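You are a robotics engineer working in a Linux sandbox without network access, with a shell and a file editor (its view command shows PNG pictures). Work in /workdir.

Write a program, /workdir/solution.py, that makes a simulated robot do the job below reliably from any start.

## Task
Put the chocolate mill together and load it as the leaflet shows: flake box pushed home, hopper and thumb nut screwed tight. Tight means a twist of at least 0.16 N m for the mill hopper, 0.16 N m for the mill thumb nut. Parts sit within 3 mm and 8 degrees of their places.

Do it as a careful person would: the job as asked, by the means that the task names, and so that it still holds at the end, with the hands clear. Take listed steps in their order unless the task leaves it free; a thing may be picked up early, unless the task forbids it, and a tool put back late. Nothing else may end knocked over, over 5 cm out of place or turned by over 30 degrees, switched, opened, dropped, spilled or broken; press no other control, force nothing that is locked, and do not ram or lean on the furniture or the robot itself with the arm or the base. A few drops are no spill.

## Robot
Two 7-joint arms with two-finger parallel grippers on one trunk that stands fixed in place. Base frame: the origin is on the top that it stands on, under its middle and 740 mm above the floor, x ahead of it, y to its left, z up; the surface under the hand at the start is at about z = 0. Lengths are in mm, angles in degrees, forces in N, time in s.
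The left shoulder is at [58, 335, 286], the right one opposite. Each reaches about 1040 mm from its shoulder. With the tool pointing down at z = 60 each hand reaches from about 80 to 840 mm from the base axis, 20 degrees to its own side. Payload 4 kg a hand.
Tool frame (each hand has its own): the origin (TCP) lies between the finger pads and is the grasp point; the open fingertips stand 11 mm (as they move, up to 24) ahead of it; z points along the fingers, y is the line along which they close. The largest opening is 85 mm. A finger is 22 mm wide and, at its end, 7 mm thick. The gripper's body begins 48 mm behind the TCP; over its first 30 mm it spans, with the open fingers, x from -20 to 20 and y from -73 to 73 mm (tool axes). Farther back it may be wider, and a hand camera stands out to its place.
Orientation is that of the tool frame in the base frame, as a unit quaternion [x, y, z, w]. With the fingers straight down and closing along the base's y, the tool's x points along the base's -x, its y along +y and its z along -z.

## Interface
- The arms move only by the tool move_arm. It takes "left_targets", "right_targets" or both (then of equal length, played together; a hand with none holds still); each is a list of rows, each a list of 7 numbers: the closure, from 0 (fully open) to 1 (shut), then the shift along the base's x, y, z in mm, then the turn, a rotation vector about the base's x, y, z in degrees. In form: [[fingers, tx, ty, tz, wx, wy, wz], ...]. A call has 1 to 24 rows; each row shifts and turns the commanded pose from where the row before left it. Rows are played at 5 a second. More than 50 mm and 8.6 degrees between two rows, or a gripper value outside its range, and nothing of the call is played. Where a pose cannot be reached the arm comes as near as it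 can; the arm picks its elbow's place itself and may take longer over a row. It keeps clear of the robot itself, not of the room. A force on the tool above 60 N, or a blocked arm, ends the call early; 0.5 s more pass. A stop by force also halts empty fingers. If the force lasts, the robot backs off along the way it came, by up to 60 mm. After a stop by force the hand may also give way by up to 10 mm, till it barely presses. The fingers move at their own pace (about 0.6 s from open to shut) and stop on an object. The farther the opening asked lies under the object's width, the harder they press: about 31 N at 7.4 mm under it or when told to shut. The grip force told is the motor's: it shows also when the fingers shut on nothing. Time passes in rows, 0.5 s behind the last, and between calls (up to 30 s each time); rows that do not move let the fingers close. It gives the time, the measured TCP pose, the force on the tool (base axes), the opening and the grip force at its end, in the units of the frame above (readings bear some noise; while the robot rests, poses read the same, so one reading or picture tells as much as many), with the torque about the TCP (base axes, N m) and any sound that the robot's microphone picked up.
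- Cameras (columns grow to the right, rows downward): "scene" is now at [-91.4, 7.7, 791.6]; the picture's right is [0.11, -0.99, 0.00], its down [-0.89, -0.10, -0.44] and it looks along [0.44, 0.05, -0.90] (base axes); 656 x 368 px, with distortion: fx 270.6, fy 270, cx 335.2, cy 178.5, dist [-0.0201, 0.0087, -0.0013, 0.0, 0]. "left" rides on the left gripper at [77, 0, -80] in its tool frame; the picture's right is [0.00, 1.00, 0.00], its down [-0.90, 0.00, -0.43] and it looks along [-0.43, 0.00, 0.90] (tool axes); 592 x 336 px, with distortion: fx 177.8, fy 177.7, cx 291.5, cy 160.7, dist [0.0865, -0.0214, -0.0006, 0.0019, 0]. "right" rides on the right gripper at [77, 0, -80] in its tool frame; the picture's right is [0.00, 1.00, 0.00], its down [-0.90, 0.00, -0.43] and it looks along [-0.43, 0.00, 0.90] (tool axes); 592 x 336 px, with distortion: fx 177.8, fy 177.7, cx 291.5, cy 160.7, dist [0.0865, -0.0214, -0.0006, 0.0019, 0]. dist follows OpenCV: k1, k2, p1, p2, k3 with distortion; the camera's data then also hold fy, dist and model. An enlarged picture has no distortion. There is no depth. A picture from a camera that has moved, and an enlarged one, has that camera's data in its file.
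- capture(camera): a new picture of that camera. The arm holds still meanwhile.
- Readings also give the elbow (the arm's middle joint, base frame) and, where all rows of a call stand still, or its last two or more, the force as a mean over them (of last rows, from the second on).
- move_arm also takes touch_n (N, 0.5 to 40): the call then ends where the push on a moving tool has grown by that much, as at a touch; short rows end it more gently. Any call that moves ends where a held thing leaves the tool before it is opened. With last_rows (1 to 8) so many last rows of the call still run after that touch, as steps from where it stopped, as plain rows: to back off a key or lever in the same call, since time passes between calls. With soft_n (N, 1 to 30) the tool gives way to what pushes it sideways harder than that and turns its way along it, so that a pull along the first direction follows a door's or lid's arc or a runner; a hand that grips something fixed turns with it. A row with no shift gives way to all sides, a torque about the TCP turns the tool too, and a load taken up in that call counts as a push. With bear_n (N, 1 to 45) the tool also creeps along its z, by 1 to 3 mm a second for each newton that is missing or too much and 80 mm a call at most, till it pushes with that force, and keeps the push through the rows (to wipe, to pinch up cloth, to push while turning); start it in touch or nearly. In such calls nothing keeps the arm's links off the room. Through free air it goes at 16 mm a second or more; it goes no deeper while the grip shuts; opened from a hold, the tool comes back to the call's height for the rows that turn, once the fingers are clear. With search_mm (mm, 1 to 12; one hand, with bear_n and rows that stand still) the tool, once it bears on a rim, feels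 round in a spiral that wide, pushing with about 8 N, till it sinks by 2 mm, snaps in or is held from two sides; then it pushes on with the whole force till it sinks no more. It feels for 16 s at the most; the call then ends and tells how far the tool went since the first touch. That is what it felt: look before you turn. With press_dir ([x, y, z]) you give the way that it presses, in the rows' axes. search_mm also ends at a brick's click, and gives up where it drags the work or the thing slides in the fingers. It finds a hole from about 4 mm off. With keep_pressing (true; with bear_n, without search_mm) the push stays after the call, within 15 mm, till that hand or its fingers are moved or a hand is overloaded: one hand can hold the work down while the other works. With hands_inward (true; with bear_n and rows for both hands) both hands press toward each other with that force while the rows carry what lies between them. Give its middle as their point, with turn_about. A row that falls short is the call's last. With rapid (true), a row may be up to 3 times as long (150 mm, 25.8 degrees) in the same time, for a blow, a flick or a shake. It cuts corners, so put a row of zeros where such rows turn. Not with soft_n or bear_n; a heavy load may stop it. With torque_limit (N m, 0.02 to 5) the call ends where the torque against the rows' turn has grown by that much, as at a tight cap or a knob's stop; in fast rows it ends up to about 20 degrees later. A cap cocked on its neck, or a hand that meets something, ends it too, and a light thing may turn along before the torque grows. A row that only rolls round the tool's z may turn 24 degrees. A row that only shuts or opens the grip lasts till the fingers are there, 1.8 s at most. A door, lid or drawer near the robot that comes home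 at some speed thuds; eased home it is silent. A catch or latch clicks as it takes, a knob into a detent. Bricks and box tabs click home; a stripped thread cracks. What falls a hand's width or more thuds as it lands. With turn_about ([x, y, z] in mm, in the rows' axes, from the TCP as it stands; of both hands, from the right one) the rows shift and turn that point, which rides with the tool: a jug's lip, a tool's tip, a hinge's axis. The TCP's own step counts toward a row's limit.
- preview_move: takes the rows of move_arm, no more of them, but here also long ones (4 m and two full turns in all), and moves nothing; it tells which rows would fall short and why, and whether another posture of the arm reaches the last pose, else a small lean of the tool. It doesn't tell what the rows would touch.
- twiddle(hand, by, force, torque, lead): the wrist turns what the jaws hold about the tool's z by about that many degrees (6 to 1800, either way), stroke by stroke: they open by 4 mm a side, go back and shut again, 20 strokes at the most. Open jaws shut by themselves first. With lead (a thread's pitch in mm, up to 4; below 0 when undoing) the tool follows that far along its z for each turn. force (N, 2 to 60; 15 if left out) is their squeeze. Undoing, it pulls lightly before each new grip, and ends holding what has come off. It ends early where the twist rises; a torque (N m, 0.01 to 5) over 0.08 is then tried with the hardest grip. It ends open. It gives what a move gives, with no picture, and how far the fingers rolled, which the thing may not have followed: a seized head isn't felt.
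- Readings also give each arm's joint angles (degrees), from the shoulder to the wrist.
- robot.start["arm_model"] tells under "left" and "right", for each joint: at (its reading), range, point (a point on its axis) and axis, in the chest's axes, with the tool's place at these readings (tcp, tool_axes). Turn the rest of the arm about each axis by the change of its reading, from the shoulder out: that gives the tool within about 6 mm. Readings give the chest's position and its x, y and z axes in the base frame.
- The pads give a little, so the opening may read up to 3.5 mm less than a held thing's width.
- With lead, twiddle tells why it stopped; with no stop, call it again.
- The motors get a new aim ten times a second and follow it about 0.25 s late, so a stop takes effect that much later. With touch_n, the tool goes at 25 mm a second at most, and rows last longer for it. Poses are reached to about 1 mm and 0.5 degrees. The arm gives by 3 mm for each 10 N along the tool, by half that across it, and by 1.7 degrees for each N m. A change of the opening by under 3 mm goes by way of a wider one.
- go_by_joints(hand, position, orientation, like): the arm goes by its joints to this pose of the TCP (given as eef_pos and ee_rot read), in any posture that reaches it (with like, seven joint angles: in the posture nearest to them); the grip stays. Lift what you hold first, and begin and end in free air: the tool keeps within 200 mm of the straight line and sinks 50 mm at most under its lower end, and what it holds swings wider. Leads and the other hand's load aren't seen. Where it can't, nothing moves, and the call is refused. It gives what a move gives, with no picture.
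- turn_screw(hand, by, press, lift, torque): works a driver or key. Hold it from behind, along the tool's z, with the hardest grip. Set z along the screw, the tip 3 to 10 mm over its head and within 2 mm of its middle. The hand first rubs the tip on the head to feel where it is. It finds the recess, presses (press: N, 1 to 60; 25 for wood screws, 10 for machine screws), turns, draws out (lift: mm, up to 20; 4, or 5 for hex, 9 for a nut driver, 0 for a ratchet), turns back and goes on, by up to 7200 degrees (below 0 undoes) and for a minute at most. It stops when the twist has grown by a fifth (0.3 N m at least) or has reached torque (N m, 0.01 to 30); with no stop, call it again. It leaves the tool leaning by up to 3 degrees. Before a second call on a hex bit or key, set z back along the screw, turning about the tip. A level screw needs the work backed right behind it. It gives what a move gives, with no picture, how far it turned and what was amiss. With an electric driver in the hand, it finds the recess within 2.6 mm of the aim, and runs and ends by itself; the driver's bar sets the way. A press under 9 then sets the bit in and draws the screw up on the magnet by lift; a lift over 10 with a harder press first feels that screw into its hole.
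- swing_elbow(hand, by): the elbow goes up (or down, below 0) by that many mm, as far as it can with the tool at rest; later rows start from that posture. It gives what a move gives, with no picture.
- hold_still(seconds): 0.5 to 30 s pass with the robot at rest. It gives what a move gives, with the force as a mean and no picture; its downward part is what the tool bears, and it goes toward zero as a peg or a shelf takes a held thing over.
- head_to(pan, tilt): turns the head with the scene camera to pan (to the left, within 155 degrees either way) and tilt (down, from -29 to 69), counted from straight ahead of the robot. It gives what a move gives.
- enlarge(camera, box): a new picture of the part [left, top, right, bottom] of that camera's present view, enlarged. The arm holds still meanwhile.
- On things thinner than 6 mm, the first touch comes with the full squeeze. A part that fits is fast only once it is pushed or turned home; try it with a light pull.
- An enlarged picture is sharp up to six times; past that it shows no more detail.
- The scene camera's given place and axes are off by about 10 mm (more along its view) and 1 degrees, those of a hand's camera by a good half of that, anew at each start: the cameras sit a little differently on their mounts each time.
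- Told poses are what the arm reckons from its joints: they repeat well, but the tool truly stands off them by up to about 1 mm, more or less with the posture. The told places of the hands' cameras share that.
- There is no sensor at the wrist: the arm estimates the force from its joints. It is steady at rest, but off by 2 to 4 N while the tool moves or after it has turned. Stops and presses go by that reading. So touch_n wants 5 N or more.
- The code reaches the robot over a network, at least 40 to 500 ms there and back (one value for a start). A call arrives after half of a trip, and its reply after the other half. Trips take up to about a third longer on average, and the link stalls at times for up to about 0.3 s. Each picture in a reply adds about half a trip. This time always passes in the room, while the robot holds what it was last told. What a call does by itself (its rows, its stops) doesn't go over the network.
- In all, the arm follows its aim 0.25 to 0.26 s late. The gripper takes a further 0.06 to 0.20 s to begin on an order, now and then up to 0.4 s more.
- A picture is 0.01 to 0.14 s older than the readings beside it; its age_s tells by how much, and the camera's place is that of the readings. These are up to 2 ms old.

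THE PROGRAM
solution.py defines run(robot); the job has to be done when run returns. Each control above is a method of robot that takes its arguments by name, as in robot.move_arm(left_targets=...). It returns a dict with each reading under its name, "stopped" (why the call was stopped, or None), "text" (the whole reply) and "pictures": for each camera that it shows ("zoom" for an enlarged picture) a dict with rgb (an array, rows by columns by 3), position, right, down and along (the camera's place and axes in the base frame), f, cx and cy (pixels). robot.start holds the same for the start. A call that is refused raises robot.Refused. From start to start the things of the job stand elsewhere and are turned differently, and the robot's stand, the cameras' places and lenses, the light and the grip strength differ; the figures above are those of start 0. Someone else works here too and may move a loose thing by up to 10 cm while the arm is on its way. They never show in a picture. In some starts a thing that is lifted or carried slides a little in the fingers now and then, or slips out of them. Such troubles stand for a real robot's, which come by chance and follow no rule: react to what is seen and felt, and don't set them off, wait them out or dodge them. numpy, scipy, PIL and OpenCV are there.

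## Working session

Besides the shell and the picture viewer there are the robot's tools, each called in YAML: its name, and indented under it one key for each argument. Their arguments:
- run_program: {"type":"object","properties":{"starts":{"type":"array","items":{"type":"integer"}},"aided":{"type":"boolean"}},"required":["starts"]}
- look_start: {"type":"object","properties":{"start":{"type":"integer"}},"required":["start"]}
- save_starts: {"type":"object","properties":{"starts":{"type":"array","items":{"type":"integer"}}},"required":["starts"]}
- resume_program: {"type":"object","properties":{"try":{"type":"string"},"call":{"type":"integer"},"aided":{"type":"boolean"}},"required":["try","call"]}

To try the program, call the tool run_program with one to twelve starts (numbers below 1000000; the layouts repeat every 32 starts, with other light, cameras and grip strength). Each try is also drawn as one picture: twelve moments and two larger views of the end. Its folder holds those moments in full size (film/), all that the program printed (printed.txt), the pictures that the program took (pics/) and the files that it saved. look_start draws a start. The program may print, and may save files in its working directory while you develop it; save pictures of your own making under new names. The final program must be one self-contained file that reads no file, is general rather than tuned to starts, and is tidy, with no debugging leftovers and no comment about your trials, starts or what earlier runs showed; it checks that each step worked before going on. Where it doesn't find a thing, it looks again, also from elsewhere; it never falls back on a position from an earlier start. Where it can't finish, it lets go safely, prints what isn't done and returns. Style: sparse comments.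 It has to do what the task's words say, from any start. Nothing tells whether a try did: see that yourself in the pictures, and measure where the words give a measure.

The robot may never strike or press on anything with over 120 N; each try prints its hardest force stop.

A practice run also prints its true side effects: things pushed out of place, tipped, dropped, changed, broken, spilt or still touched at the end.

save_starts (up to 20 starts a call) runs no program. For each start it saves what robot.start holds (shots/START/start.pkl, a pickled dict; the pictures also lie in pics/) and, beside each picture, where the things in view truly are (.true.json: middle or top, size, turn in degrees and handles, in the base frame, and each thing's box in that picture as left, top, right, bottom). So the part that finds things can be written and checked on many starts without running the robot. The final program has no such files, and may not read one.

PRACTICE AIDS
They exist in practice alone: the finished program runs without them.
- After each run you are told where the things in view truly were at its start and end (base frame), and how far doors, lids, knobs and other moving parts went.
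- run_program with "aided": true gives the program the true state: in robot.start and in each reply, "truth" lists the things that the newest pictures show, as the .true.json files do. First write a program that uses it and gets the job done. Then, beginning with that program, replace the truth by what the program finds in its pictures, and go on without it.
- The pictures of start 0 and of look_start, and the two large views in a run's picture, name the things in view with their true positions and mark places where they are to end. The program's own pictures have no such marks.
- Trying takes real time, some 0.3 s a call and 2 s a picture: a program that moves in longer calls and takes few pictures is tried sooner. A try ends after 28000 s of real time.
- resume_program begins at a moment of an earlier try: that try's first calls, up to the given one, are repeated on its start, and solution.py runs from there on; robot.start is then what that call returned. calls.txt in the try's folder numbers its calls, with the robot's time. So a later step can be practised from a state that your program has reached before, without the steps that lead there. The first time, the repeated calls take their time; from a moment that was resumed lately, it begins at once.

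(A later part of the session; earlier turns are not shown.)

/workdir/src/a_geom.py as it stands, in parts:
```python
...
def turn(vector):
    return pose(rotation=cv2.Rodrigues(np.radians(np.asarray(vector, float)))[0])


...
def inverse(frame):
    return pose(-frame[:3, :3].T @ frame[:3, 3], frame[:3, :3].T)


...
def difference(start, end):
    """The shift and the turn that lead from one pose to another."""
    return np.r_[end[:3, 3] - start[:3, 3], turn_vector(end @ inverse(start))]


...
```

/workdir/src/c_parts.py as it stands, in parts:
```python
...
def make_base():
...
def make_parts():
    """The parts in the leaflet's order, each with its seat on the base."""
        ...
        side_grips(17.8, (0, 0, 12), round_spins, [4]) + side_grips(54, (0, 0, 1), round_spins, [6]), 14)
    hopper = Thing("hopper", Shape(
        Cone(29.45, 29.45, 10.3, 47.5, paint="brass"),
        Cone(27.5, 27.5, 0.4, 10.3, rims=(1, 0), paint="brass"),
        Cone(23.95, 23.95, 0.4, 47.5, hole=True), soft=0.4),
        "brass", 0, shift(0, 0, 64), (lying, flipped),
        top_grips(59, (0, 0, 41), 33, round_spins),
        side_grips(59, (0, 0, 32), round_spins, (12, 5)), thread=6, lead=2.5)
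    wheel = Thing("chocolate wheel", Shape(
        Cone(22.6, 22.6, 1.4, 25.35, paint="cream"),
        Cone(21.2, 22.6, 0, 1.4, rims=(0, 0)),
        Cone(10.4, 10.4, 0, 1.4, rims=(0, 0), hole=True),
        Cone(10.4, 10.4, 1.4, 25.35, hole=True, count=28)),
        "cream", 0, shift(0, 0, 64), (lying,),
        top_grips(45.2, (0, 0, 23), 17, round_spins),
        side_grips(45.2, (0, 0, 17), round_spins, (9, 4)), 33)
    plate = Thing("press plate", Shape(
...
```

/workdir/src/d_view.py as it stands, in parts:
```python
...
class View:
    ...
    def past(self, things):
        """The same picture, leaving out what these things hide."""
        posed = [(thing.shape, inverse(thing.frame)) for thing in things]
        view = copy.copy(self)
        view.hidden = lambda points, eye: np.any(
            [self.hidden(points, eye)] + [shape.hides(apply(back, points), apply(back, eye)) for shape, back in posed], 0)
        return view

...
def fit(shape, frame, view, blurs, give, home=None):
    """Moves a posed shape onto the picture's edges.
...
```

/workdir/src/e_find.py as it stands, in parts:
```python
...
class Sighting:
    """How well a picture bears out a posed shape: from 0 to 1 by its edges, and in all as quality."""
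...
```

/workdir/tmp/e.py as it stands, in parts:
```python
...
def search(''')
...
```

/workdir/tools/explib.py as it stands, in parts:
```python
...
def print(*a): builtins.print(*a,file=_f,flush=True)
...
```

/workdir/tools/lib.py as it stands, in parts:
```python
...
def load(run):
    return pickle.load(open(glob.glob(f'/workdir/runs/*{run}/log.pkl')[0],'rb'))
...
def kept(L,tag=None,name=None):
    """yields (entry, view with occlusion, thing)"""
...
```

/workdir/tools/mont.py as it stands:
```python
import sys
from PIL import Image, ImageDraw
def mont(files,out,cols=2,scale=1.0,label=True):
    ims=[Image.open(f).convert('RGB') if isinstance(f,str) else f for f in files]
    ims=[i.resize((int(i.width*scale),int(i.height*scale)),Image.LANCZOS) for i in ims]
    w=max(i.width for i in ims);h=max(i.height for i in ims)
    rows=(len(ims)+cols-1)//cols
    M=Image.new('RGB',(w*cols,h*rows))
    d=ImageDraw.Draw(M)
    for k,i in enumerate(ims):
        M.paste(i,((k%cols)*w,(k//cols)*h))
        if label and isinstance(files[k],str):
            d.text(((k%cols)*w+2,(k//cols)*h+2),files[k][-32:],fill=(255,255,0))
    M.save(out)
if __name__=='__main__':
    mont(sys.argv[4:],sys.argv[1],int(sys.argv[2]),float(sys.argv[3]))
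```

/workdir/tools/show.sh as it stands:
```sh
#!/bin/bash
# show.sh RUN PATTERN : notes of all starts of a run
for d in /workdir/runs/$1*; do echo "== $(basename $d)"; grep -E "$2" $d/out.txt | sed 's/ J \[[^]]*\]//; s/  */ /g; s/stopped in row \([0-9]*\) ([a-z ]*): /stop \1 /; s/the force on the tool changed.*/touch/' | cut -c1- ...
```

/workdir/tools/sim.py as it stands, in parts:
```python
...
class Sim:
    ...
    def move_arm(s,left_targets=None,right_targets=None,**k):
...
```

```bash
cd /workdir && tools/show.sh 010 'SEAT|LOWERED|twid|SETBACK' 230 | awk '/==/{n=0} {if(n++<21)print}' | sed "s/{'by.*lead': [0-9.]*}//; s/the twist at the wrist rose to the//; s/chocolate //; s/grating //; s/press //"
```

```text
== 010_start12
 107.8 SEAT flake box [-0.36 0.06 -0.08 0.22 -0.12 -0.37] 0.84
 141.9 LOWERED disc [ 0.07 -0.48 0.89]
 146.5 SEAT disc [ 0.34 -0.08 -0.05 -0.05 0. 0. ] 0.81
 178.4 LOWERED hopper [0.58 0.43 6.36]
 237.8 # 106 twid l 0  [344.3, 229.6, 117.5] F [-1.8, 0.6, -1.7] Mz 0.42 w 72.80 0.00 ['fingers rolled: 700.0', 'strokes: 6', 'stopped:  torqu
 241.4 SEAT hopper [ 0.21 0.37 0.45 0.1 -0.03 0.01] 0.86
 266.8 LOWERED wheel [ 0.05 -0.13 -0.33]
 271.0 SEAT wheel [-0.24 0.22 0.79 -0.07 -0.04 0.01] 0.79
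 298.2 LOWERED plate [0.2 0.11 0.27]
 302.5 SEAT plate [ 0.02 0.17 0.7 -0.11 -0.25 1.52] 0.72
 335.3 LOWERED crank [-0.44 0.31 1.6 ]
 339.6 SEAT crank [-0.33 0.78 7.25 0.13 -0.06 0.53] 0.49
 369.1 LOWERED crank [-0.21 -0.02 2.33]
 373.6 SEAT crank [ 0.86 0.17 3.23 0.03 -0.03 -0.06] 0.69
 394.6 LOWERED crank [ 0.34 -0.49 2.03]
 398.7 SEAT crank [ 0.93 -0.29 3.28 0.1 -0.03 -0.02] 0.69
 420.4 LOWERED crank [0.23 0.08 2.39]
 424.3 SEAT crank [ 1. 0.17 3.27 0.04 0.05 -0.18] 0.69
 446.6 LOWERED crank [-0.06 0.27 1.34]
 450.5 SEAT crank [ 0.88 -0.05 3.3 0.1 -0.05 -0.05] 0.69
== 010_start3
 122.1 SEAT flake box [ 0.34 0.23 -0.05 0.15 0.1 0.43] 0.80
 149.2 LOWERED disc [ 0.25 -0.39 0.36]
 152.9 SEAT disc [ 0.81 -0.29 0.07 0.17 0.03 -0.01] 0.84
 182.3 LOWERED hopper [ 0.06 -0.84 5.92]
 241.1 # 105 twid l 0  [340.8, -66.9, 116.8] F [0.1, -3.5, -1.7] Mz 0.01 w 71.50 0.00 ['fingers rolled: 711.0', 'strokes: 6', 'stopped:  torqu
 244.5 SEAT hopper [ 0.06 -0.01 0.76 0.09 0.16 -0. ] 0.84
 261.9 SETBACK wheel the left hand fell short of its goal
 272.7 LOWERED wheel [-0.36 0.64 0.25]
 276.5 SEAT wheel [-0.27 0.2 -1.16 -0.12 -0.13 0.02] 0.81
 294.2 SETBACK plate it slipped out of the fingers
 300.0 SETBACK plate it is no longer where it was
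 333.1 LOWERED plate [ 0.15 -0.34 0.78]
 337.1 SEAT plate [-0.07 0.53 0.45 -0.03 0.19 1.63] 0.71
 353.8 SETBACK crank it slipped out of the fingers
 387.7 LOWERED crank [0.78 0.41 1.69]
 391.5 SEAT crank [0.62 0.49 3.83 0.07 0.07 0.36] 0.70
 411.6 LOWERED crank [0.8 0.54 1.2 ]
 415.6 SEAT crank [ 0.22 0.24 2.69 -0.13 0.07 0.38] 0.69
 438.9 LOWERED crank [ 0.35 -0.54 1.59]
 443.3 SEAT crank [ 0.64 -0.4 3.65 -0.03 0.04 0.97] 0.70
== 010_start8
 123.4 SEAT flake box [-0.17 0.02 0.03 0.41 -0.03 -0.16] 0.81
 157.7 LOWERED disc [0.13 0.5 0.97]
 161.9 SEAT disc [-0.07 -0.1 -0.98 0.04 0.08 -0.01] 0.84
 194.1 LOWERED hopper [-0.79 -0.82 5.22]
 253.0 # 104 twid l 0  [236.5, -147.8, 115.7] F [-0.8, -0.9, -1.2] Mz -0.18 w 72.80 0.10 ['fingers rolled: 702.0', 'strokes: 6', 'stopped:  to
 256.7 SEAT hopper [-0.21 -0.16 1.01 -0.11 0.18 0.02] 0.79
 267.9 SETBACK wheel it lies otherwise than it seemed
 323.4 LOWERED wheel [-0.04 -0.01 -0.09]
 327.4 SEAT wheel [-0.17 0.23 0.2 -0.06 -0.05 0. ] 0.78
 342.4 SETBACK plate the fingers missed it
 345.7 SETBACK plate it lies otherwise than it seemed
 406.3 LOWERED plate [0.04 0.95 0.49]
 410.5 SEAT plate [-0.12 0.37 0.27 -0.21 0.05 0.38] 0.65
 482.3 LOWERED crank [-0.01 0.72 1.25]
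 486.1 SEAT crank [ 0.79 1.15 2.72 -0.11 -0.01 -0.05] 0.66
 517.9 LOWERED crank [0.16 0.03 1.52]
 521.9 SEAT crank [ 0.2 0.1 1.23 -0.15 -0.08 0.37] 0.67
 550.8 LOWERED thumb nut [ 0.52 -0.55 8.96]
 614.8 # 286 twid l 0  [236.7, -148.0, 174.6] F [-2.3, 2.0, -1.9] Mz -0.14 w 42.40 0.00 ['fingers rolled: 920.0', 'strokes: 6']
 687.1 # 287 twid l 0  [237.6, -148.4, 171.3] F [-2.4, -0.7, -1.2] Mz -0.22 w 42.40 0.10 ['fingers rolled: 900.0', 'strokes: 6']
== 010_start9
 135.8 SEAT flake box [ 0.67 -0.34 -0.15 0.28 0.01 -0.42] 0.81
 150.0 SETBACK disc it slipped out of the fingers
 182.1 LOWERED disc [ 0.43 -0.24 1. ]
 185.9 SEAT disc [-0. -0.2 -0.12 0.12 0.04 0.01] 0.85
 217.9 LOWERED hopper [0.06 0.33 6.07]
 275.9 # 145 twid l 0  [259.9, -204.2, 117.4] F [4.1, 2.6, 0.5] Mz 0.29 w 74.40 0.00 ['fingers rolled: 692.0', 'strokes: 6', 'stopped:  torque
 279.4 SEAT hopper [ 0. -0.16 1.8 0.11 0.03 0. ] 0.86
 311.3 LOWERED wheel [-0.02 -0.21 -0.33]
 314.9 SEAT wheel [ 0.05 -0.21 0.37 0.05 0.01 0. ] 0.77
 375.9 LOWERED plate [ 0.45 -0.72 0.51]
 380.0 SEAT plate [0.34 0.12 0.68 0.24 0.12 0.77] 0.68
 440.3 SETBACK crank it slipped out of the fingers
 474.0 SETBACK crank it slipped out of the fingers
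 506.8 LOWERED crank [ 0.03 -0.58 1.39]
 510.6 SEAT crank [ 0.1 -0.22 -2.44 0.05 0.57 0.07] 0.51
 533.6 LOWERED thumb nut [ 0.73 -0.35 9.58]
 597.4 # 302 twid r 0  [260.8, -204.3, 175.6] F [-2.3, -1.2, -3.7] Mz 0.14 w 42.00 0.10 ['fingers rolled: 900.0', 'strokes: 6']
 658.5 # 303 twid r 0  [261.0, -204.7, 173.4] F [-1.9, 0.3, -9.5] Mz 0.07 w 42.00 0.10 ['fingers rolled: 800.0', 'strokes: 5']
 711.4 # 304 twid r 0  [260.8, -204.2, 171.8] F [0.3, -0.4, -0.9] Mz -0.04 w 42.00 0.10 ['fingers rolled: 464.0', 'strokes: 5', 'stopped:  torqu
 715.2 SEAT thumb nut [-0.68 0.17 1.96 -0.03 -0.19 0. ] 0.89
```

View /workdir/runs/010_start9/film.png

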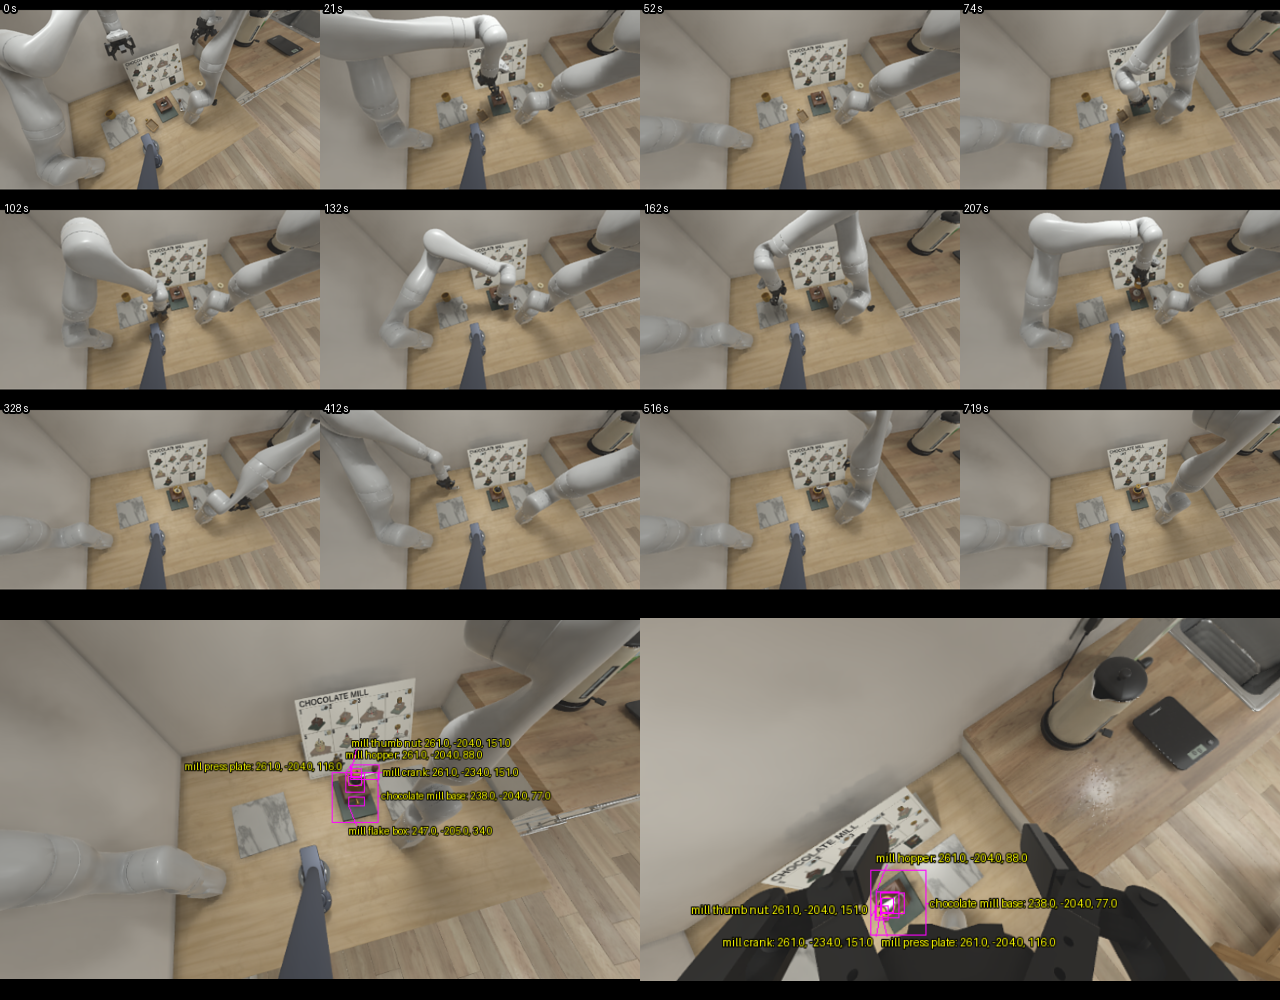

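```bash
cd /workdir && cat > solution.py <<'EOF'
import numpy as np
def run(robot):
    h='right' if robot.start['right_eef_pos'][2]<300 else 'left'; name='mill thumb nut' if robot.start[h+'_eef_pos'][2]>150 else 'mill hopper'
    def mv(g,w=0): 
        r=robot.move_arm(**{h+'_targets':[[g,0,0,0,0,0,-w/2]]*2+[[g,0,0,0,0,0,0]]*2})
        t={t['name']:t for t in robot.capture(camera=h)['truth']}
        ex=[l[:60] for l in r['text'].split('\n') if not l.startswith(('clock','left','right','chest','head','truth'))]
        print(f"{g} J7 {r[h+'_joint angles'][6]} Mz {r[h+'_moment'][2]} yaw {t[name]['yaw']} b {t.get('chocolate mill base',{}).get('yaw')}",ex or '',end=' | ')
    op=1-robot.start[h+'_grip_width']/85
    mv(op); mv(1)
    for k in range(6): mv(1,2)
    mv(op); mv(1)
    for k in range(7): mv(1,6)
    mv(op)
EOF
```

```text
(no output)
```

resume_program:
  try: "010_start9"
  call: 304
  aided: true

```text
start 9: the program ran to its end; ended at 740 s after 36 calls; force stops 0; side effects: none; picture: runs/011_start9/film.png
truly, at the start (base frame, mm): chocolate mill base middle [196.0, -204.0, 77.0], turned -90.0 degrees; mill flake box middle [141.0, -63.0, 18.0], turned 109.0 degrees; grating disc middle [234.0, 49.0, 17.0], turned 169.0 degrees; white chocolate wheel middle [262.0, -565.0, 13.0], turned -30.0 degrees; mill press plate middle [71.0, -561.0, 26.0], turned 1.0 degrees; mill crank middle [166.0, -318.0, 30.0], turned -17.0 degrees; mill hopper middle [331.0, 162.0, 30.0], turned -11.0 degrees; mill thumb nut middle [312.0, -464.0, 16.0], turned 18.0 degrees; chocolate mill leaflet middle [454.0, -269.0, 133.0], turned -89.0 degrees; marble crank board middle [218.0, -414.0, 4.0], turned -90.0 degrees
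truly, at the end (base frame, mm): chocolate mill base middle [238.0, -204.0, 77.0], turned -90.0 degrees; mill flake box middle [247.0, -205.0, 34.0], turned -91.0 degrees; grating disc middle [261.0, -204.0, 71.0], turned 142.0 degrees; white chocolate wheel middle [260.0, -204.0, 77.0], turned 43.0 degrees; mill press plate middle [261.0, -204.0, 116.0], turned -91.0 degrees; mill crank middle [260.0, -234.0, 151.0], turned -92.0 degrees; mill hopper middle [261.0, -204.0, 88.0], turned -70.0 degrees; mill thumb nut middle [261.0, -204.0, 151.0], turned 99.0 degrees; chocolate mill leaflet middle [454.0, -269.0, 133.0], turned -89.0 degrees; marble crank board middle [218.0, -414.0, 4.0], turned -90.0 degrees; marble disc board middle [220.0, 142.0, 4.0], turned -85.0 degrees
0.5058823529411764 J7 -62.2 Mz -0.04 yaw 102.0 b -90.0  | 1 J7 -62.3 Mz -0.08 yaw 102.0 b -90.0  | 1 J7 -63.3 Mz 0.27 yaw 101.0 b -90.0  | 1 J7 -64.8 Mz 0.4 yaw 99.0 b -90.0  | 1 J7 -66.1 Mz 0.59 yaw 98.0 b -90.0  | 1 J7 -67.7 Mz 0.65 yaw 98.0 b -90.0  | 1 J7 -69.2 Mz 0.52 yaw 98.0 b -90.0  | 1 J7 -70.5 Mz 0.45 yaw 98.0 b -90.0  | 0.5058823529411764 J7 -71.1 Mz -0.11 yaw 99.0 b -90.0  | 1 J7 -71.1 Mz -0.08 yaw 99.0 b -90.0  | 1 J7 -75.2 Mz 0.15 yaw 98.0 b -90.0  | 1 J7 -79.9 Mz 0.33 yaw 98.0 b -90.0  | 1 J7 -84.7 Mz 0.17 yaw 99.0 b -90.0  | 1 J7 -89.1 Mz 0.01 yaw 99.0 b -90.0  | 1 J7 -93.7 Mz -0.22 yaw 99.0 b -90.0  | 1 J7 -98.2 Mz -0.08 yaw 99.0 b -90.0  | 1 J7 -102.0 Mz 0.43 yaw 98.0 b -90.0  | 0.5058823529411764 J7 -102.8 Mz -0.08 yaw 99.0 b -90.0  |
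```

resume_program:
  try: "010_start3"
  call: 105
  aided: true

```text
start 3: the program ran to its end; ended at 271 s after 36 calls; force stops 0; side effects: none; picture: runs/012_start3/film.png
truly, at the start (base frame, mm): chocolate mill base middle [337.0, -44.0, 77.0], turned -171.0 degrees; mill flake box middle [499.0, 251.0, 23.0], turned -34.0 degrees; grating disc middle [407.0, 139.0, 17.0], turned 138.0 degrees; white chocolate wheel middle [300.0, -342.0, 21.0], turned 161.0 degrees; mill press plate middle [487.0, -417.0, 26.0], turned 92.0 degrees; mill crank middle [456.0, -249.0, 22.0], turned -87.0 degrees; mill hopper middle [348.0, 297.0, 32.0], turned 79.0 degrees; mill thumb nut middle [348.0, -214.0, 8.0], turned -9.0 degrees; marble disc board middle [358.0, 208.0, 4.0], turned -104.0 degrees; chocolate mill leaflet middle [618.0, -90.0, 133.0], turned -85.0 degrees; marble crank board middle [296.0, -366.0, 4.0], turned -103.0 degrees
truly, at the end (base frame, mm): chocolate mill base middle [337.0, -45.0, 77.0], turned -171.0 degrees; mill flake box middle [338.0, -53.0, 34.0], turned -171.0 degrees; grating disc middle [340.0, -67.0, 71.0], turned 107.0 degrees; white chocolate wheel middle [300.0, -342.0, 21.0], turned 161.0 degrees; mill press plate middle [487.0, -417.0, 26.0], turned 92.0 degrees; mill crank middle [456.0, -249.0, 22.0], turned -87.0 degrees; mill hopper middle [341.0, -67.0, 88.0], turned 24.0 degrees; mill thumb nut middle [348.0, -214.0, 8.0], turned -9.0 degrees; chocolate mill leaflet middle [618.0, -90.0, 133.0], turned -85.0 degrees; marble disc board middle [358.0, 208.0, 4.0], turned -104.0 degrees; marble crank board middle [296.0, -366.0, 4.0], turned -103.0 degrees
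0.1588235294117647 J7 89.7 Mz 0.07 yaw 28.0 b -171.0  | 1 J7 89.7 Mz 0.11 yaw 28.0 b -171.0  | 1 J7 90.8 Mz 0.28 yaw 26.0 b -171.0  | 1 J7 92.5 Mz 0.33 yaw 24.0 b -171.0  | 1 J7 93.4 Mz 0.8 yaw 24.0 b -171.0  | 1 J7 94.3 Mz 1.1 yaw 24.0 b -171.0  | 1 J7 95.8 Mz 1.28 yaw 24.0 b -171.0  | 1 J7 98.1 Mz 1.02 yaw 24.0 b -171.0  | 0.1588235294117647 J7 99.5 Mz 0.1 yaw 24.0 b -171.0  | 1 J7 99.5 Mz 0.1 yaw 24.0 b -171.0  | 1 J7 103.5 Mz 0.66 yaw 24.0 b -171.0  | 1 J7 108.7 Mz 0.43 yaw 24.0 b -171.0  | 1 J7 114.2 Mz 0.12 yaw 24.0 b -171.0  | 1 J7 118.3 Mz 0.77 yaw 24.0 b -171.0  | 1 J7 123.1 Mz 1.12 yaw 24.0 b -171.0  | 1 J7 128.4 Mz 0.68 yaw 24.0 b -171.0  | 1 J7 133.8 Mz 0.27 yaw 24.0 b -171.0  | 0.1588235294117647 J7 134.2 Mz 0.06 yaw 24.0 b -171.0  |
```

```bash
cd /workdir && cat > tools/win.sh <<'EOF'
#!/bin/bash
# win.sh RUN T0 T1 [width] [J]
awk -v a=$2 -v b=$3 '$1>=a && $1<=b' /workdir/runs/$1/out.txt | ( [ -n "$5" ] && cat || sed 's/ J \[[^]]*\]//' ) | sed "s/  */ /g; s/stopped in row \([0-9]*\) ([a-z ]*): /stop \1 /; s/the force on the tool changed.*/touch/; s/{'touch_n': 7}/T/; s/ move / /; s/chocolate //; s/grating //; s/press //" | cut -c1-${4:-150}
EOF
chmod +x tools/win.sh; tools/win.sh 010_start8 330 346; tools/win.sh 010_start3 255 266 330 J; grep -h 'load ' runs/010*/out.txt | python3 -c "
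import sys,re
for l in sys.stdin:
    m=re.search(r'\[(.*)\] (\S+)',l); v=list(map(float,m[1].split()))
    if max(map(abs,v[:3]))>1.3 or max(map(abs,v[3:]))>2 or float(m[2])<0.62: print(' '.join(l.split()))"; grep -h ' base \[' runs/010*/out.txt | awk '{print $NF}' | sort -n | head -8 | xargs; grep -h mount runs/010*/out.txt | awk '{print $NF}' | xargs
```

```text
 332.3 # 153 r 11 [543.6, -433.1, 175.5] F [-0.6, -0.8, 0.6] Mz -0.13 w 85.20 0.20 
 332.3 pin plate [ 539.94 -434.95 0.21] yaw 66.9 tilt 0.3 0.86
 332.3 GRIP plate right 14.40 -0.55 [ 539.6 -434.79 65.31] yaw -23.1 tilt 179.7
 335.0 # 156 r 2 [539.1, -435.0, 115.3] F [-0.8, -1.8, 0.2] Mz -0.12 w 54.30 0.00 
 335.0 measure plate [ 539.46 -434.67 -0.2 ] yaw 66.1 tilt 0.0 [-0.48 0.27 -0.41 0.14 0.31 -0.79] 0.84
 336.5 # 158 r 3 [539.7, -434.6, 102.8] F [-0.9, -1.9, 0.4] Mz -0.10 w 27.20 0.00 
 338.7 # 159 r 8 T [539.6, -434.6, 65.2] F [0.3, 0.3, -0.5] Mz -0.15 w 27.20 0.00 
 340.0 # 160 r 1 [539.6, -434.6, 65.5] F [0.3, 1.0, -0.1] Mz -0.20 w 0.00 17.70 
 341.0 # 161 r 1 [539.6, -434.6, 65.4] F [0.5, 0.9, 0.0] Mz -0.20 w 26.80 0.10 
 342.4 # 162 r 4 [539.1, -434.5, 115.7] F [1.0, 0.7, 0.1] Mz -0.02 w 26.80 0.00 
 342.4 SETBACK plate the fingers missed it
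 345.7 # 163 r 12 [540.2, -434.9, 175.4] F [0.9, 2.5, -0.6] Mz -0.07 w 85.20 0.10 
 345.7 pin plate [ 555.37 -431.45 10.43] yaw 22.6 tilt 26.2 0.11
 345.7 leads plate [(0.68, [577.0, -390.0]), (0.15, [446.0, -432.0])]
 345.7 pin plate [ 582.12 -380.28 0.97] yaw 67.7 tilt 0.2 0.83
 345.7 SETBACK plate it lies otherwise than it seemed
 256.3 # 117 l 8 T [300.5, -341.8, 47.2] F [1.5, -0.4, -0.2] Mz 0.07 w 58.30 0.00 J [68, 74, -12, 24, 12, 82, 2] 
 257.1 # 118 l 1 [299.7, -341.5, 46.2] F [0.7, -0.9, -1.5] Mz 0.20 w 58.30 0.10 J [68, 74, -12, 25, 12, 82, 2] 
 258.7 # 119 l 1 [299.2, -341.6, 46.3] F [-1.0, 0.1, -0.5] Mz 0.11 w 44.90 41.70 J [68, 74, -12, 26, 12, 80, 2] 
 260.3 # 120 l 5 [298.8, -341.5, 112.9] F [1.2, -0.9, -1.8] Mz 0.13 w 44.90 41.20 J [69, 72, -12, 18, 11, 90, 3] 
 261.9 # 121 l 9 [298.9, -339.3, 169.0] F [1.5, -0.1, -1.1] Mz 0.08 w 44.90 41.60 J [70, 74, -9, 2, 8, 104, 4] ['left hand out of reach, approached as far as the arm can: row 2 (row 2: joint 4 at its end (1 is at the should']
 261.9 SETBACK wheel the left hand fell short of its goal
 264.6 # 122 l 7 [340.2, -68.0, 202.5] F [-0.1, -0.2, -0.8] Mz 0.02 w 44.90 41.60 J [49, 30, -8, 87, 4, 63, -7] 
 264.6 load wheel [ 0.02 0.57 -1. -0.16 -1.36 -0.02] 0.71 (0, 0, 0)
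 264.6 base [341.02 -66.24 0.06] yaw -171.4 tilt 0.1 [0.28 1.02 0.39 0.11 0.17 0.15] 0.83
 264.6 LINE UP wheel [ 0.39 1.68 -0.14 -0.85 -0.95 0.13]
289.3 load press plate [0.07 0.09 3.67 0.14 0.14 0.07] 0.83 (0, 0, 0)
363.8 load crank [-2.15 -0.51 2.39 1.2 -1.96 -0.45] 0.84 (0, 0, 0)
388.9 load crank [-1.13 0.37 2.28 1.57 -0.94 -0.27] 0.83 (0, 0, 0)
414.8 load crank [-1.53 0.34 2.18 1.59 -1.19 -0.31] 0.82 (0, 0, 0)
440.3 load crank [-1.46 -0.39 2.37 0.01 -1.19 -0.04] 0.83 (0, 0, 0)
464.7 load crank [-1.34 -0.23 2.58 1.04 -1.05 -0.23] 0.84 (0, 0, 0)
491.0 load crank [-1.29 -0.9 2.66 0.07 -1.23 0.02] 0.84 (0, 0, 0)
516.9 load crank [-1.37 0.15 2.13 1.38 -1.22 -0.3 ] 0.83 (0, 0, 0)
543.2 load crank [-1.7 -0.55 2.7 0.86 -1.29 -0.15] 0.81 (0, 0, 0)
566.9 load crank [-1.22 -0.36 2.35 1.37 -1.32 -0.2 ] 0.83 (0, 0, 0)
589.6 load crank [-1.49 -0.7 2.37 0.98 -1.36 -0.24] 0.83 (0, 0, 0)
613.8 load crank [-0.79 -0.43 2.84 0.76 -1.14 -0.13] 0.83 (0, 0, 0)
92.4 load flake box [ 1.87 -0.08 3.47 -0.2 3.34 0.23] 0.68 (0, 0, 0)
406.8 load crank [-1.03 -0.57 1.79 -0.75 -1.13 0.39] 0.74 (0, 0, 0)
432.5 load crank [-0.74 -0.12 1.49 -0.31 -0.99 0.04] 0.77 (0, 0, 0)
459.0 load crank [-1.27 0.14 1.58 0.04 -1.33 0.22] 0.78 (0, 0, 0)
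484.4 load crank [-1. 0.44 1.33 0.04 -1.07 0.15] 0.78 (0, 0, 0)
534.3 load crank [-1.05 -0.17 1.9 -0.14 -1.2 0.37] 0.76 (0, 0, 0)
557.1 load crank [-0.98 -0.08 2.16 -1.93 -0.63 0.48] 0.75 (0, 0, 0)
580.6 load crank [-1.77 -0.33 2.46 -1.27 -1.46 0.73] 0.76 (0, 0, 0)
605.0 load crank [-0.69 -0.93 1.62 -0.82 -0.99 0.32] 0.77 (0, 0, 0)
365.5 load press plate [ 0.99 0.68 -1.45 0.15 0.96 0.23] 0.76 (0, 0, 0)
340.6 load press plate [ 1.18 -0.14 -0.25 0.05 2.15 -0.7 ] 0.76 (0, 0, 0)
408.0 load crank [-2.48 0.17 -1.94 -0.15 -1.08 1.88] 0.75 (0, 0, 0)
-406.0])] -205.0])] -51.0])] -42.0])] 0.68 0.69 0.70 0.73
0.18 0.38 0.16 0.16 0.25 0.23 0.17 0.17
```

```bash
cd /workdir && tools/win.sh 010_start9 72 82 170; tools/win.sh 010_start9 122 133 170; grep -h '   #' runs/010*/out.txt | grep -o "\['.*" | sed 's/[0-9.-]\+/N/g; s/left\|right/H/g' | sort | uniq -c | sort -rn | cut -c1-150
cat > tmp/t.py <<'EOF'
exec(open('/workdir/tools/lib.py').read())
ims=[]
for r in ('010_start12','010_start9','010_start8'):
  L=load(r); th={t.name:t for t in [make_base(),*make_parts()]}
  for e,v,t in list(kept(L,'seat','crank'))[:2]:
    for k,F in e['others'].items(): th[k].frame=F
    v=v.past([th[k] for k in e['others']]); B=th['base'].frame; seat=e['frame']
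    for d in (0,4):
        F=fit(t.shape,seat@turn(Y*d),v,(2,1.2,0.7,0.4),(1,1,3,3,3,8)); print(r,d,difference(np.eye(4),inverse(seat)@F),round(Sighting(t.shape,F,v).edges,2))
EOF
python3 tmp/t.py
```

```text
 73.6 # 51 r 20 [151.9, -198.4, 121.0] F [-0.6, -0.1, 8.1] Mz 0.28 w 0.00 25.00 
 76.0 # 52 r 9 T [152.1, -198.7, 76.4] F [1.1, -2.3, 3.7] Mz -0.09 w 0.00 24.60 
 78.2 # 53 r 8 {'touch_n': 30} [187.3, -199.6, 76.9] F [-18.7, 0.6, -1.7] Mz -0.03 w 0.00 20.80 
 81.0 # 54 r 11 {'touch_n': 30} [202.7, -198.8, 76.7] F [-13.7, 1.3, 1.1] Mz -0.02 w 0.00 20.70 
 81.8 # 55 r 1 [199.9, -197.7, 76.4] F [2.7, 1.9, 0.5] Mz 0.02 w 0.00 25.10 
 122.5 # 79 l 1 [189.2, -203.9, 49.6] F [0.9, -0.2, -1.1] Mz 0.05 w 66.00 0.00 
 123.9 # 80 l 4 [190.4, -204.6, 100.0] F [1.5, 0.2, -1.0] Mz -0.21 w 66.00 0.10 
 125.1 # 81 l 2 [132.9, -203.3, 98.4] F [1.7, -0.4, -2.1] Mz -0.14 w 0.00 25.10 
 127.5 # 82 l 9 T [132.9, -203.2, 53.3] F [-0.7, 2.4, 0.9] Mz 0.33 w 0.00 25.00 
 130.0 # 83 l 10 T [178.9, -204.6, 52.5] F [0.3, -1.0, -2.0] Mz -0.26 w 0.00 24.90 
 132.2 # 84 l 8 T [185.2, -205.5, 52.9] F [-5.8, 0.2, 0.8] Mz 0.06 w 0.00 20.90 
 133.0 # 85 l 1 [182.2, -205.0, 53.0] F [0.4, -1.1, 0.7] Mz -0.04 w 0.00 25.20 
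     22 ['stopped in row N (H hand): the force on the tool changed by as much as was asked; the commanded pose now l']
      9 ['stopped in row N (H hand): the force on the tool changed by as much as was asked; the commanded pose now li']
      6 ['fingers rolled: N', 'strokes: N', 'stopped: the twist at the wrist rose to the torque asked for']
      4 ['stopped in row N (H hand): the force on the tool changed by as much as was asked; the commanded pose now ']
      4 ['fingers rolled: N', 'strokes: N']
      3 ['stopped in row N (H hand): the held thing H the tool; the commanded pose is now the measured one']
      1 ['heard: thud', 'stopped in row N (H hand): the held thing H the tool; the commanded pose is now the measured one']
      1 ['H hand out of reach, approached as far as the arm can: row N (row N: joint N at its end (N is at the should']
010_start12 0 [-0.09  0.37 -1.41 -1.93  2.19 -0.09] 0.52
010_start12 4 [-0.06  0.51  0.61 -2.29  5.38 -0.22] 0.59
010_start12 0 [ 0.33  0.02  2.04 -0.54  0.18 -0.16] 0.69
010_start12 4 [ 0.35  0.1   2.39 -0.12  4.32 -0.29] 0.78
010_start9 0 [-0.17 -0.22 -1.55  0.32  2.04  0.2 ] 0.54
010_start9 4 [ 0.77 -0.12  2.31  0.57  9.32  0.22] 0.83
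010_start8 0 [ 0.44  0.99  1.13 -1.19  0.52 -0.01] 0.66
010_start8 4 [ 0.34  1.14  1.37 -0.26  3.05 -0.11] 0.71
010_start8 0 [ 0.27  0.08  1.33 -0.3   0.14  0.28] 0.67
010_start8 4 [0.36 0.32 1.49 0.96 3.7  0.13] 0.71
```

```bash
cd /workdir && cat > tools/forces.py <<'EOF'
import sys,glob,re,numpy as np
for f in sorted(glob.glob(f'/workdir/runs/{sys.argv[1]}*/out.txt')):
    for l in open(f):
        m=re.search(r'F \[(.*?)\] Mz (\S+)',l)
        if m and 'touch_n' not in l and 'twid' not in l and 'bear' not in l:
            F=np.array(eval(m[1]))
            if np.linalg.norm(F)>float(sys.argv[2]) or abs(float(m[2]))>0.9 or ("['" in l and 'left the tool' not in l): print(f.split('/')[3],' '.join(l.split())[:230])
EOF
python3 tools/forces.py 010 6.5
```

```text
010_start3 261.9 # 121 move l 9 [298.9, -339.3, 169.0] F [1.5, -0.1, -1.1] Mz 0.08 w 44.90 41.60 J [70, 74, -9, 2, 8, 104, 4] ['left hand out of reach, approached as far as the arm can: row 2 (row 2: joint 4 at its end (1 is at the should']
010_start8 7.8 # 2 move r 3 [326.7, -515.7, 692.9] F [-2.7, -5.5, 4.1] Mz 0.34 w 85.20 0.00 J [-86, -10, -29, 48, -18, 105, 11]
010_start8 39.4 # 16 move r 14 [172.9, -213.0, 280.3] F [-2.5, -5.2, 3.9] Mz 0.04 w 85.20 0.10 J [-45, -39, -40, 125, -24, 87, 59]
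010_start8 47.4 # 19 move r 10 [237.9, -146.1, 200.5] F [-1.7, -6.0, 3.8] Mz 0.00 w 85.20 0.10 J [32, 2, -13, 126, 0, 52, -80]
010_start9 41.3 # 18 move r 11 [214.2, -204.4, 200.0] F [0.8, -3.4, 6.8] Mz 0.22 w 85.20 0.20 J [-11, -8, -43, 134, -7, 52, -69]
010_start9 73.6 # 51 move r 20 [151.9, -198.4, 121.0] F [-0.6, -0.1, 8.1] Mz 0.28 w 0.00 25.00 J [34, 21, -42, 136, 24, 51, -96]
010_start9 278.4 # 147 move l 4 [259.6, -204.3, 167.3] F [5.3, 4.3, -0.9] Mz 0.06 w 83.10 0.00 J [49, 50, -45, 69, 34, 74, 102]
010_start9 340.6 # 185 move r 18 [197.9, -23.6, 115.3] F [-1.7, 1.8, -9.6] Mz -0.15 w 22.80 31.10 J [31, 21, -45, 136, 55, 22, 118]
010_start9 354.7 # 191 move r 24 [204.1, -17.9, 165.1] F [1.7, -2.9, 6.0] Mz 0.15 w 85.20 0.10 J [54, 16, -14, 118, 7, 46, -11]
010_start9 356.1 # 192 move r 4 [202.9, -15.1, 174.5] F [2.0, -1.1, 9.3] Mz -0.06 w 85.20 0.00 J [59, 17, -8, 114, 3, 51, -38]
010_start9 357.9 # 195 move r 2 [198.5, -21.8, 114.7] F [1.6, -0.8, 8.7] Mz 0.09 w 54.30 0.00 J [60, 22, -8, 122, 5, 36, -41]
010_start9 359.3 # 197 move r 3 [198.5, -22.1, 102.2] F [2.2, -1.7, 8.6] Mz 0.07 w 27.30 0.20 J [59, 23, -8, 124, 6, 33, -39]
```

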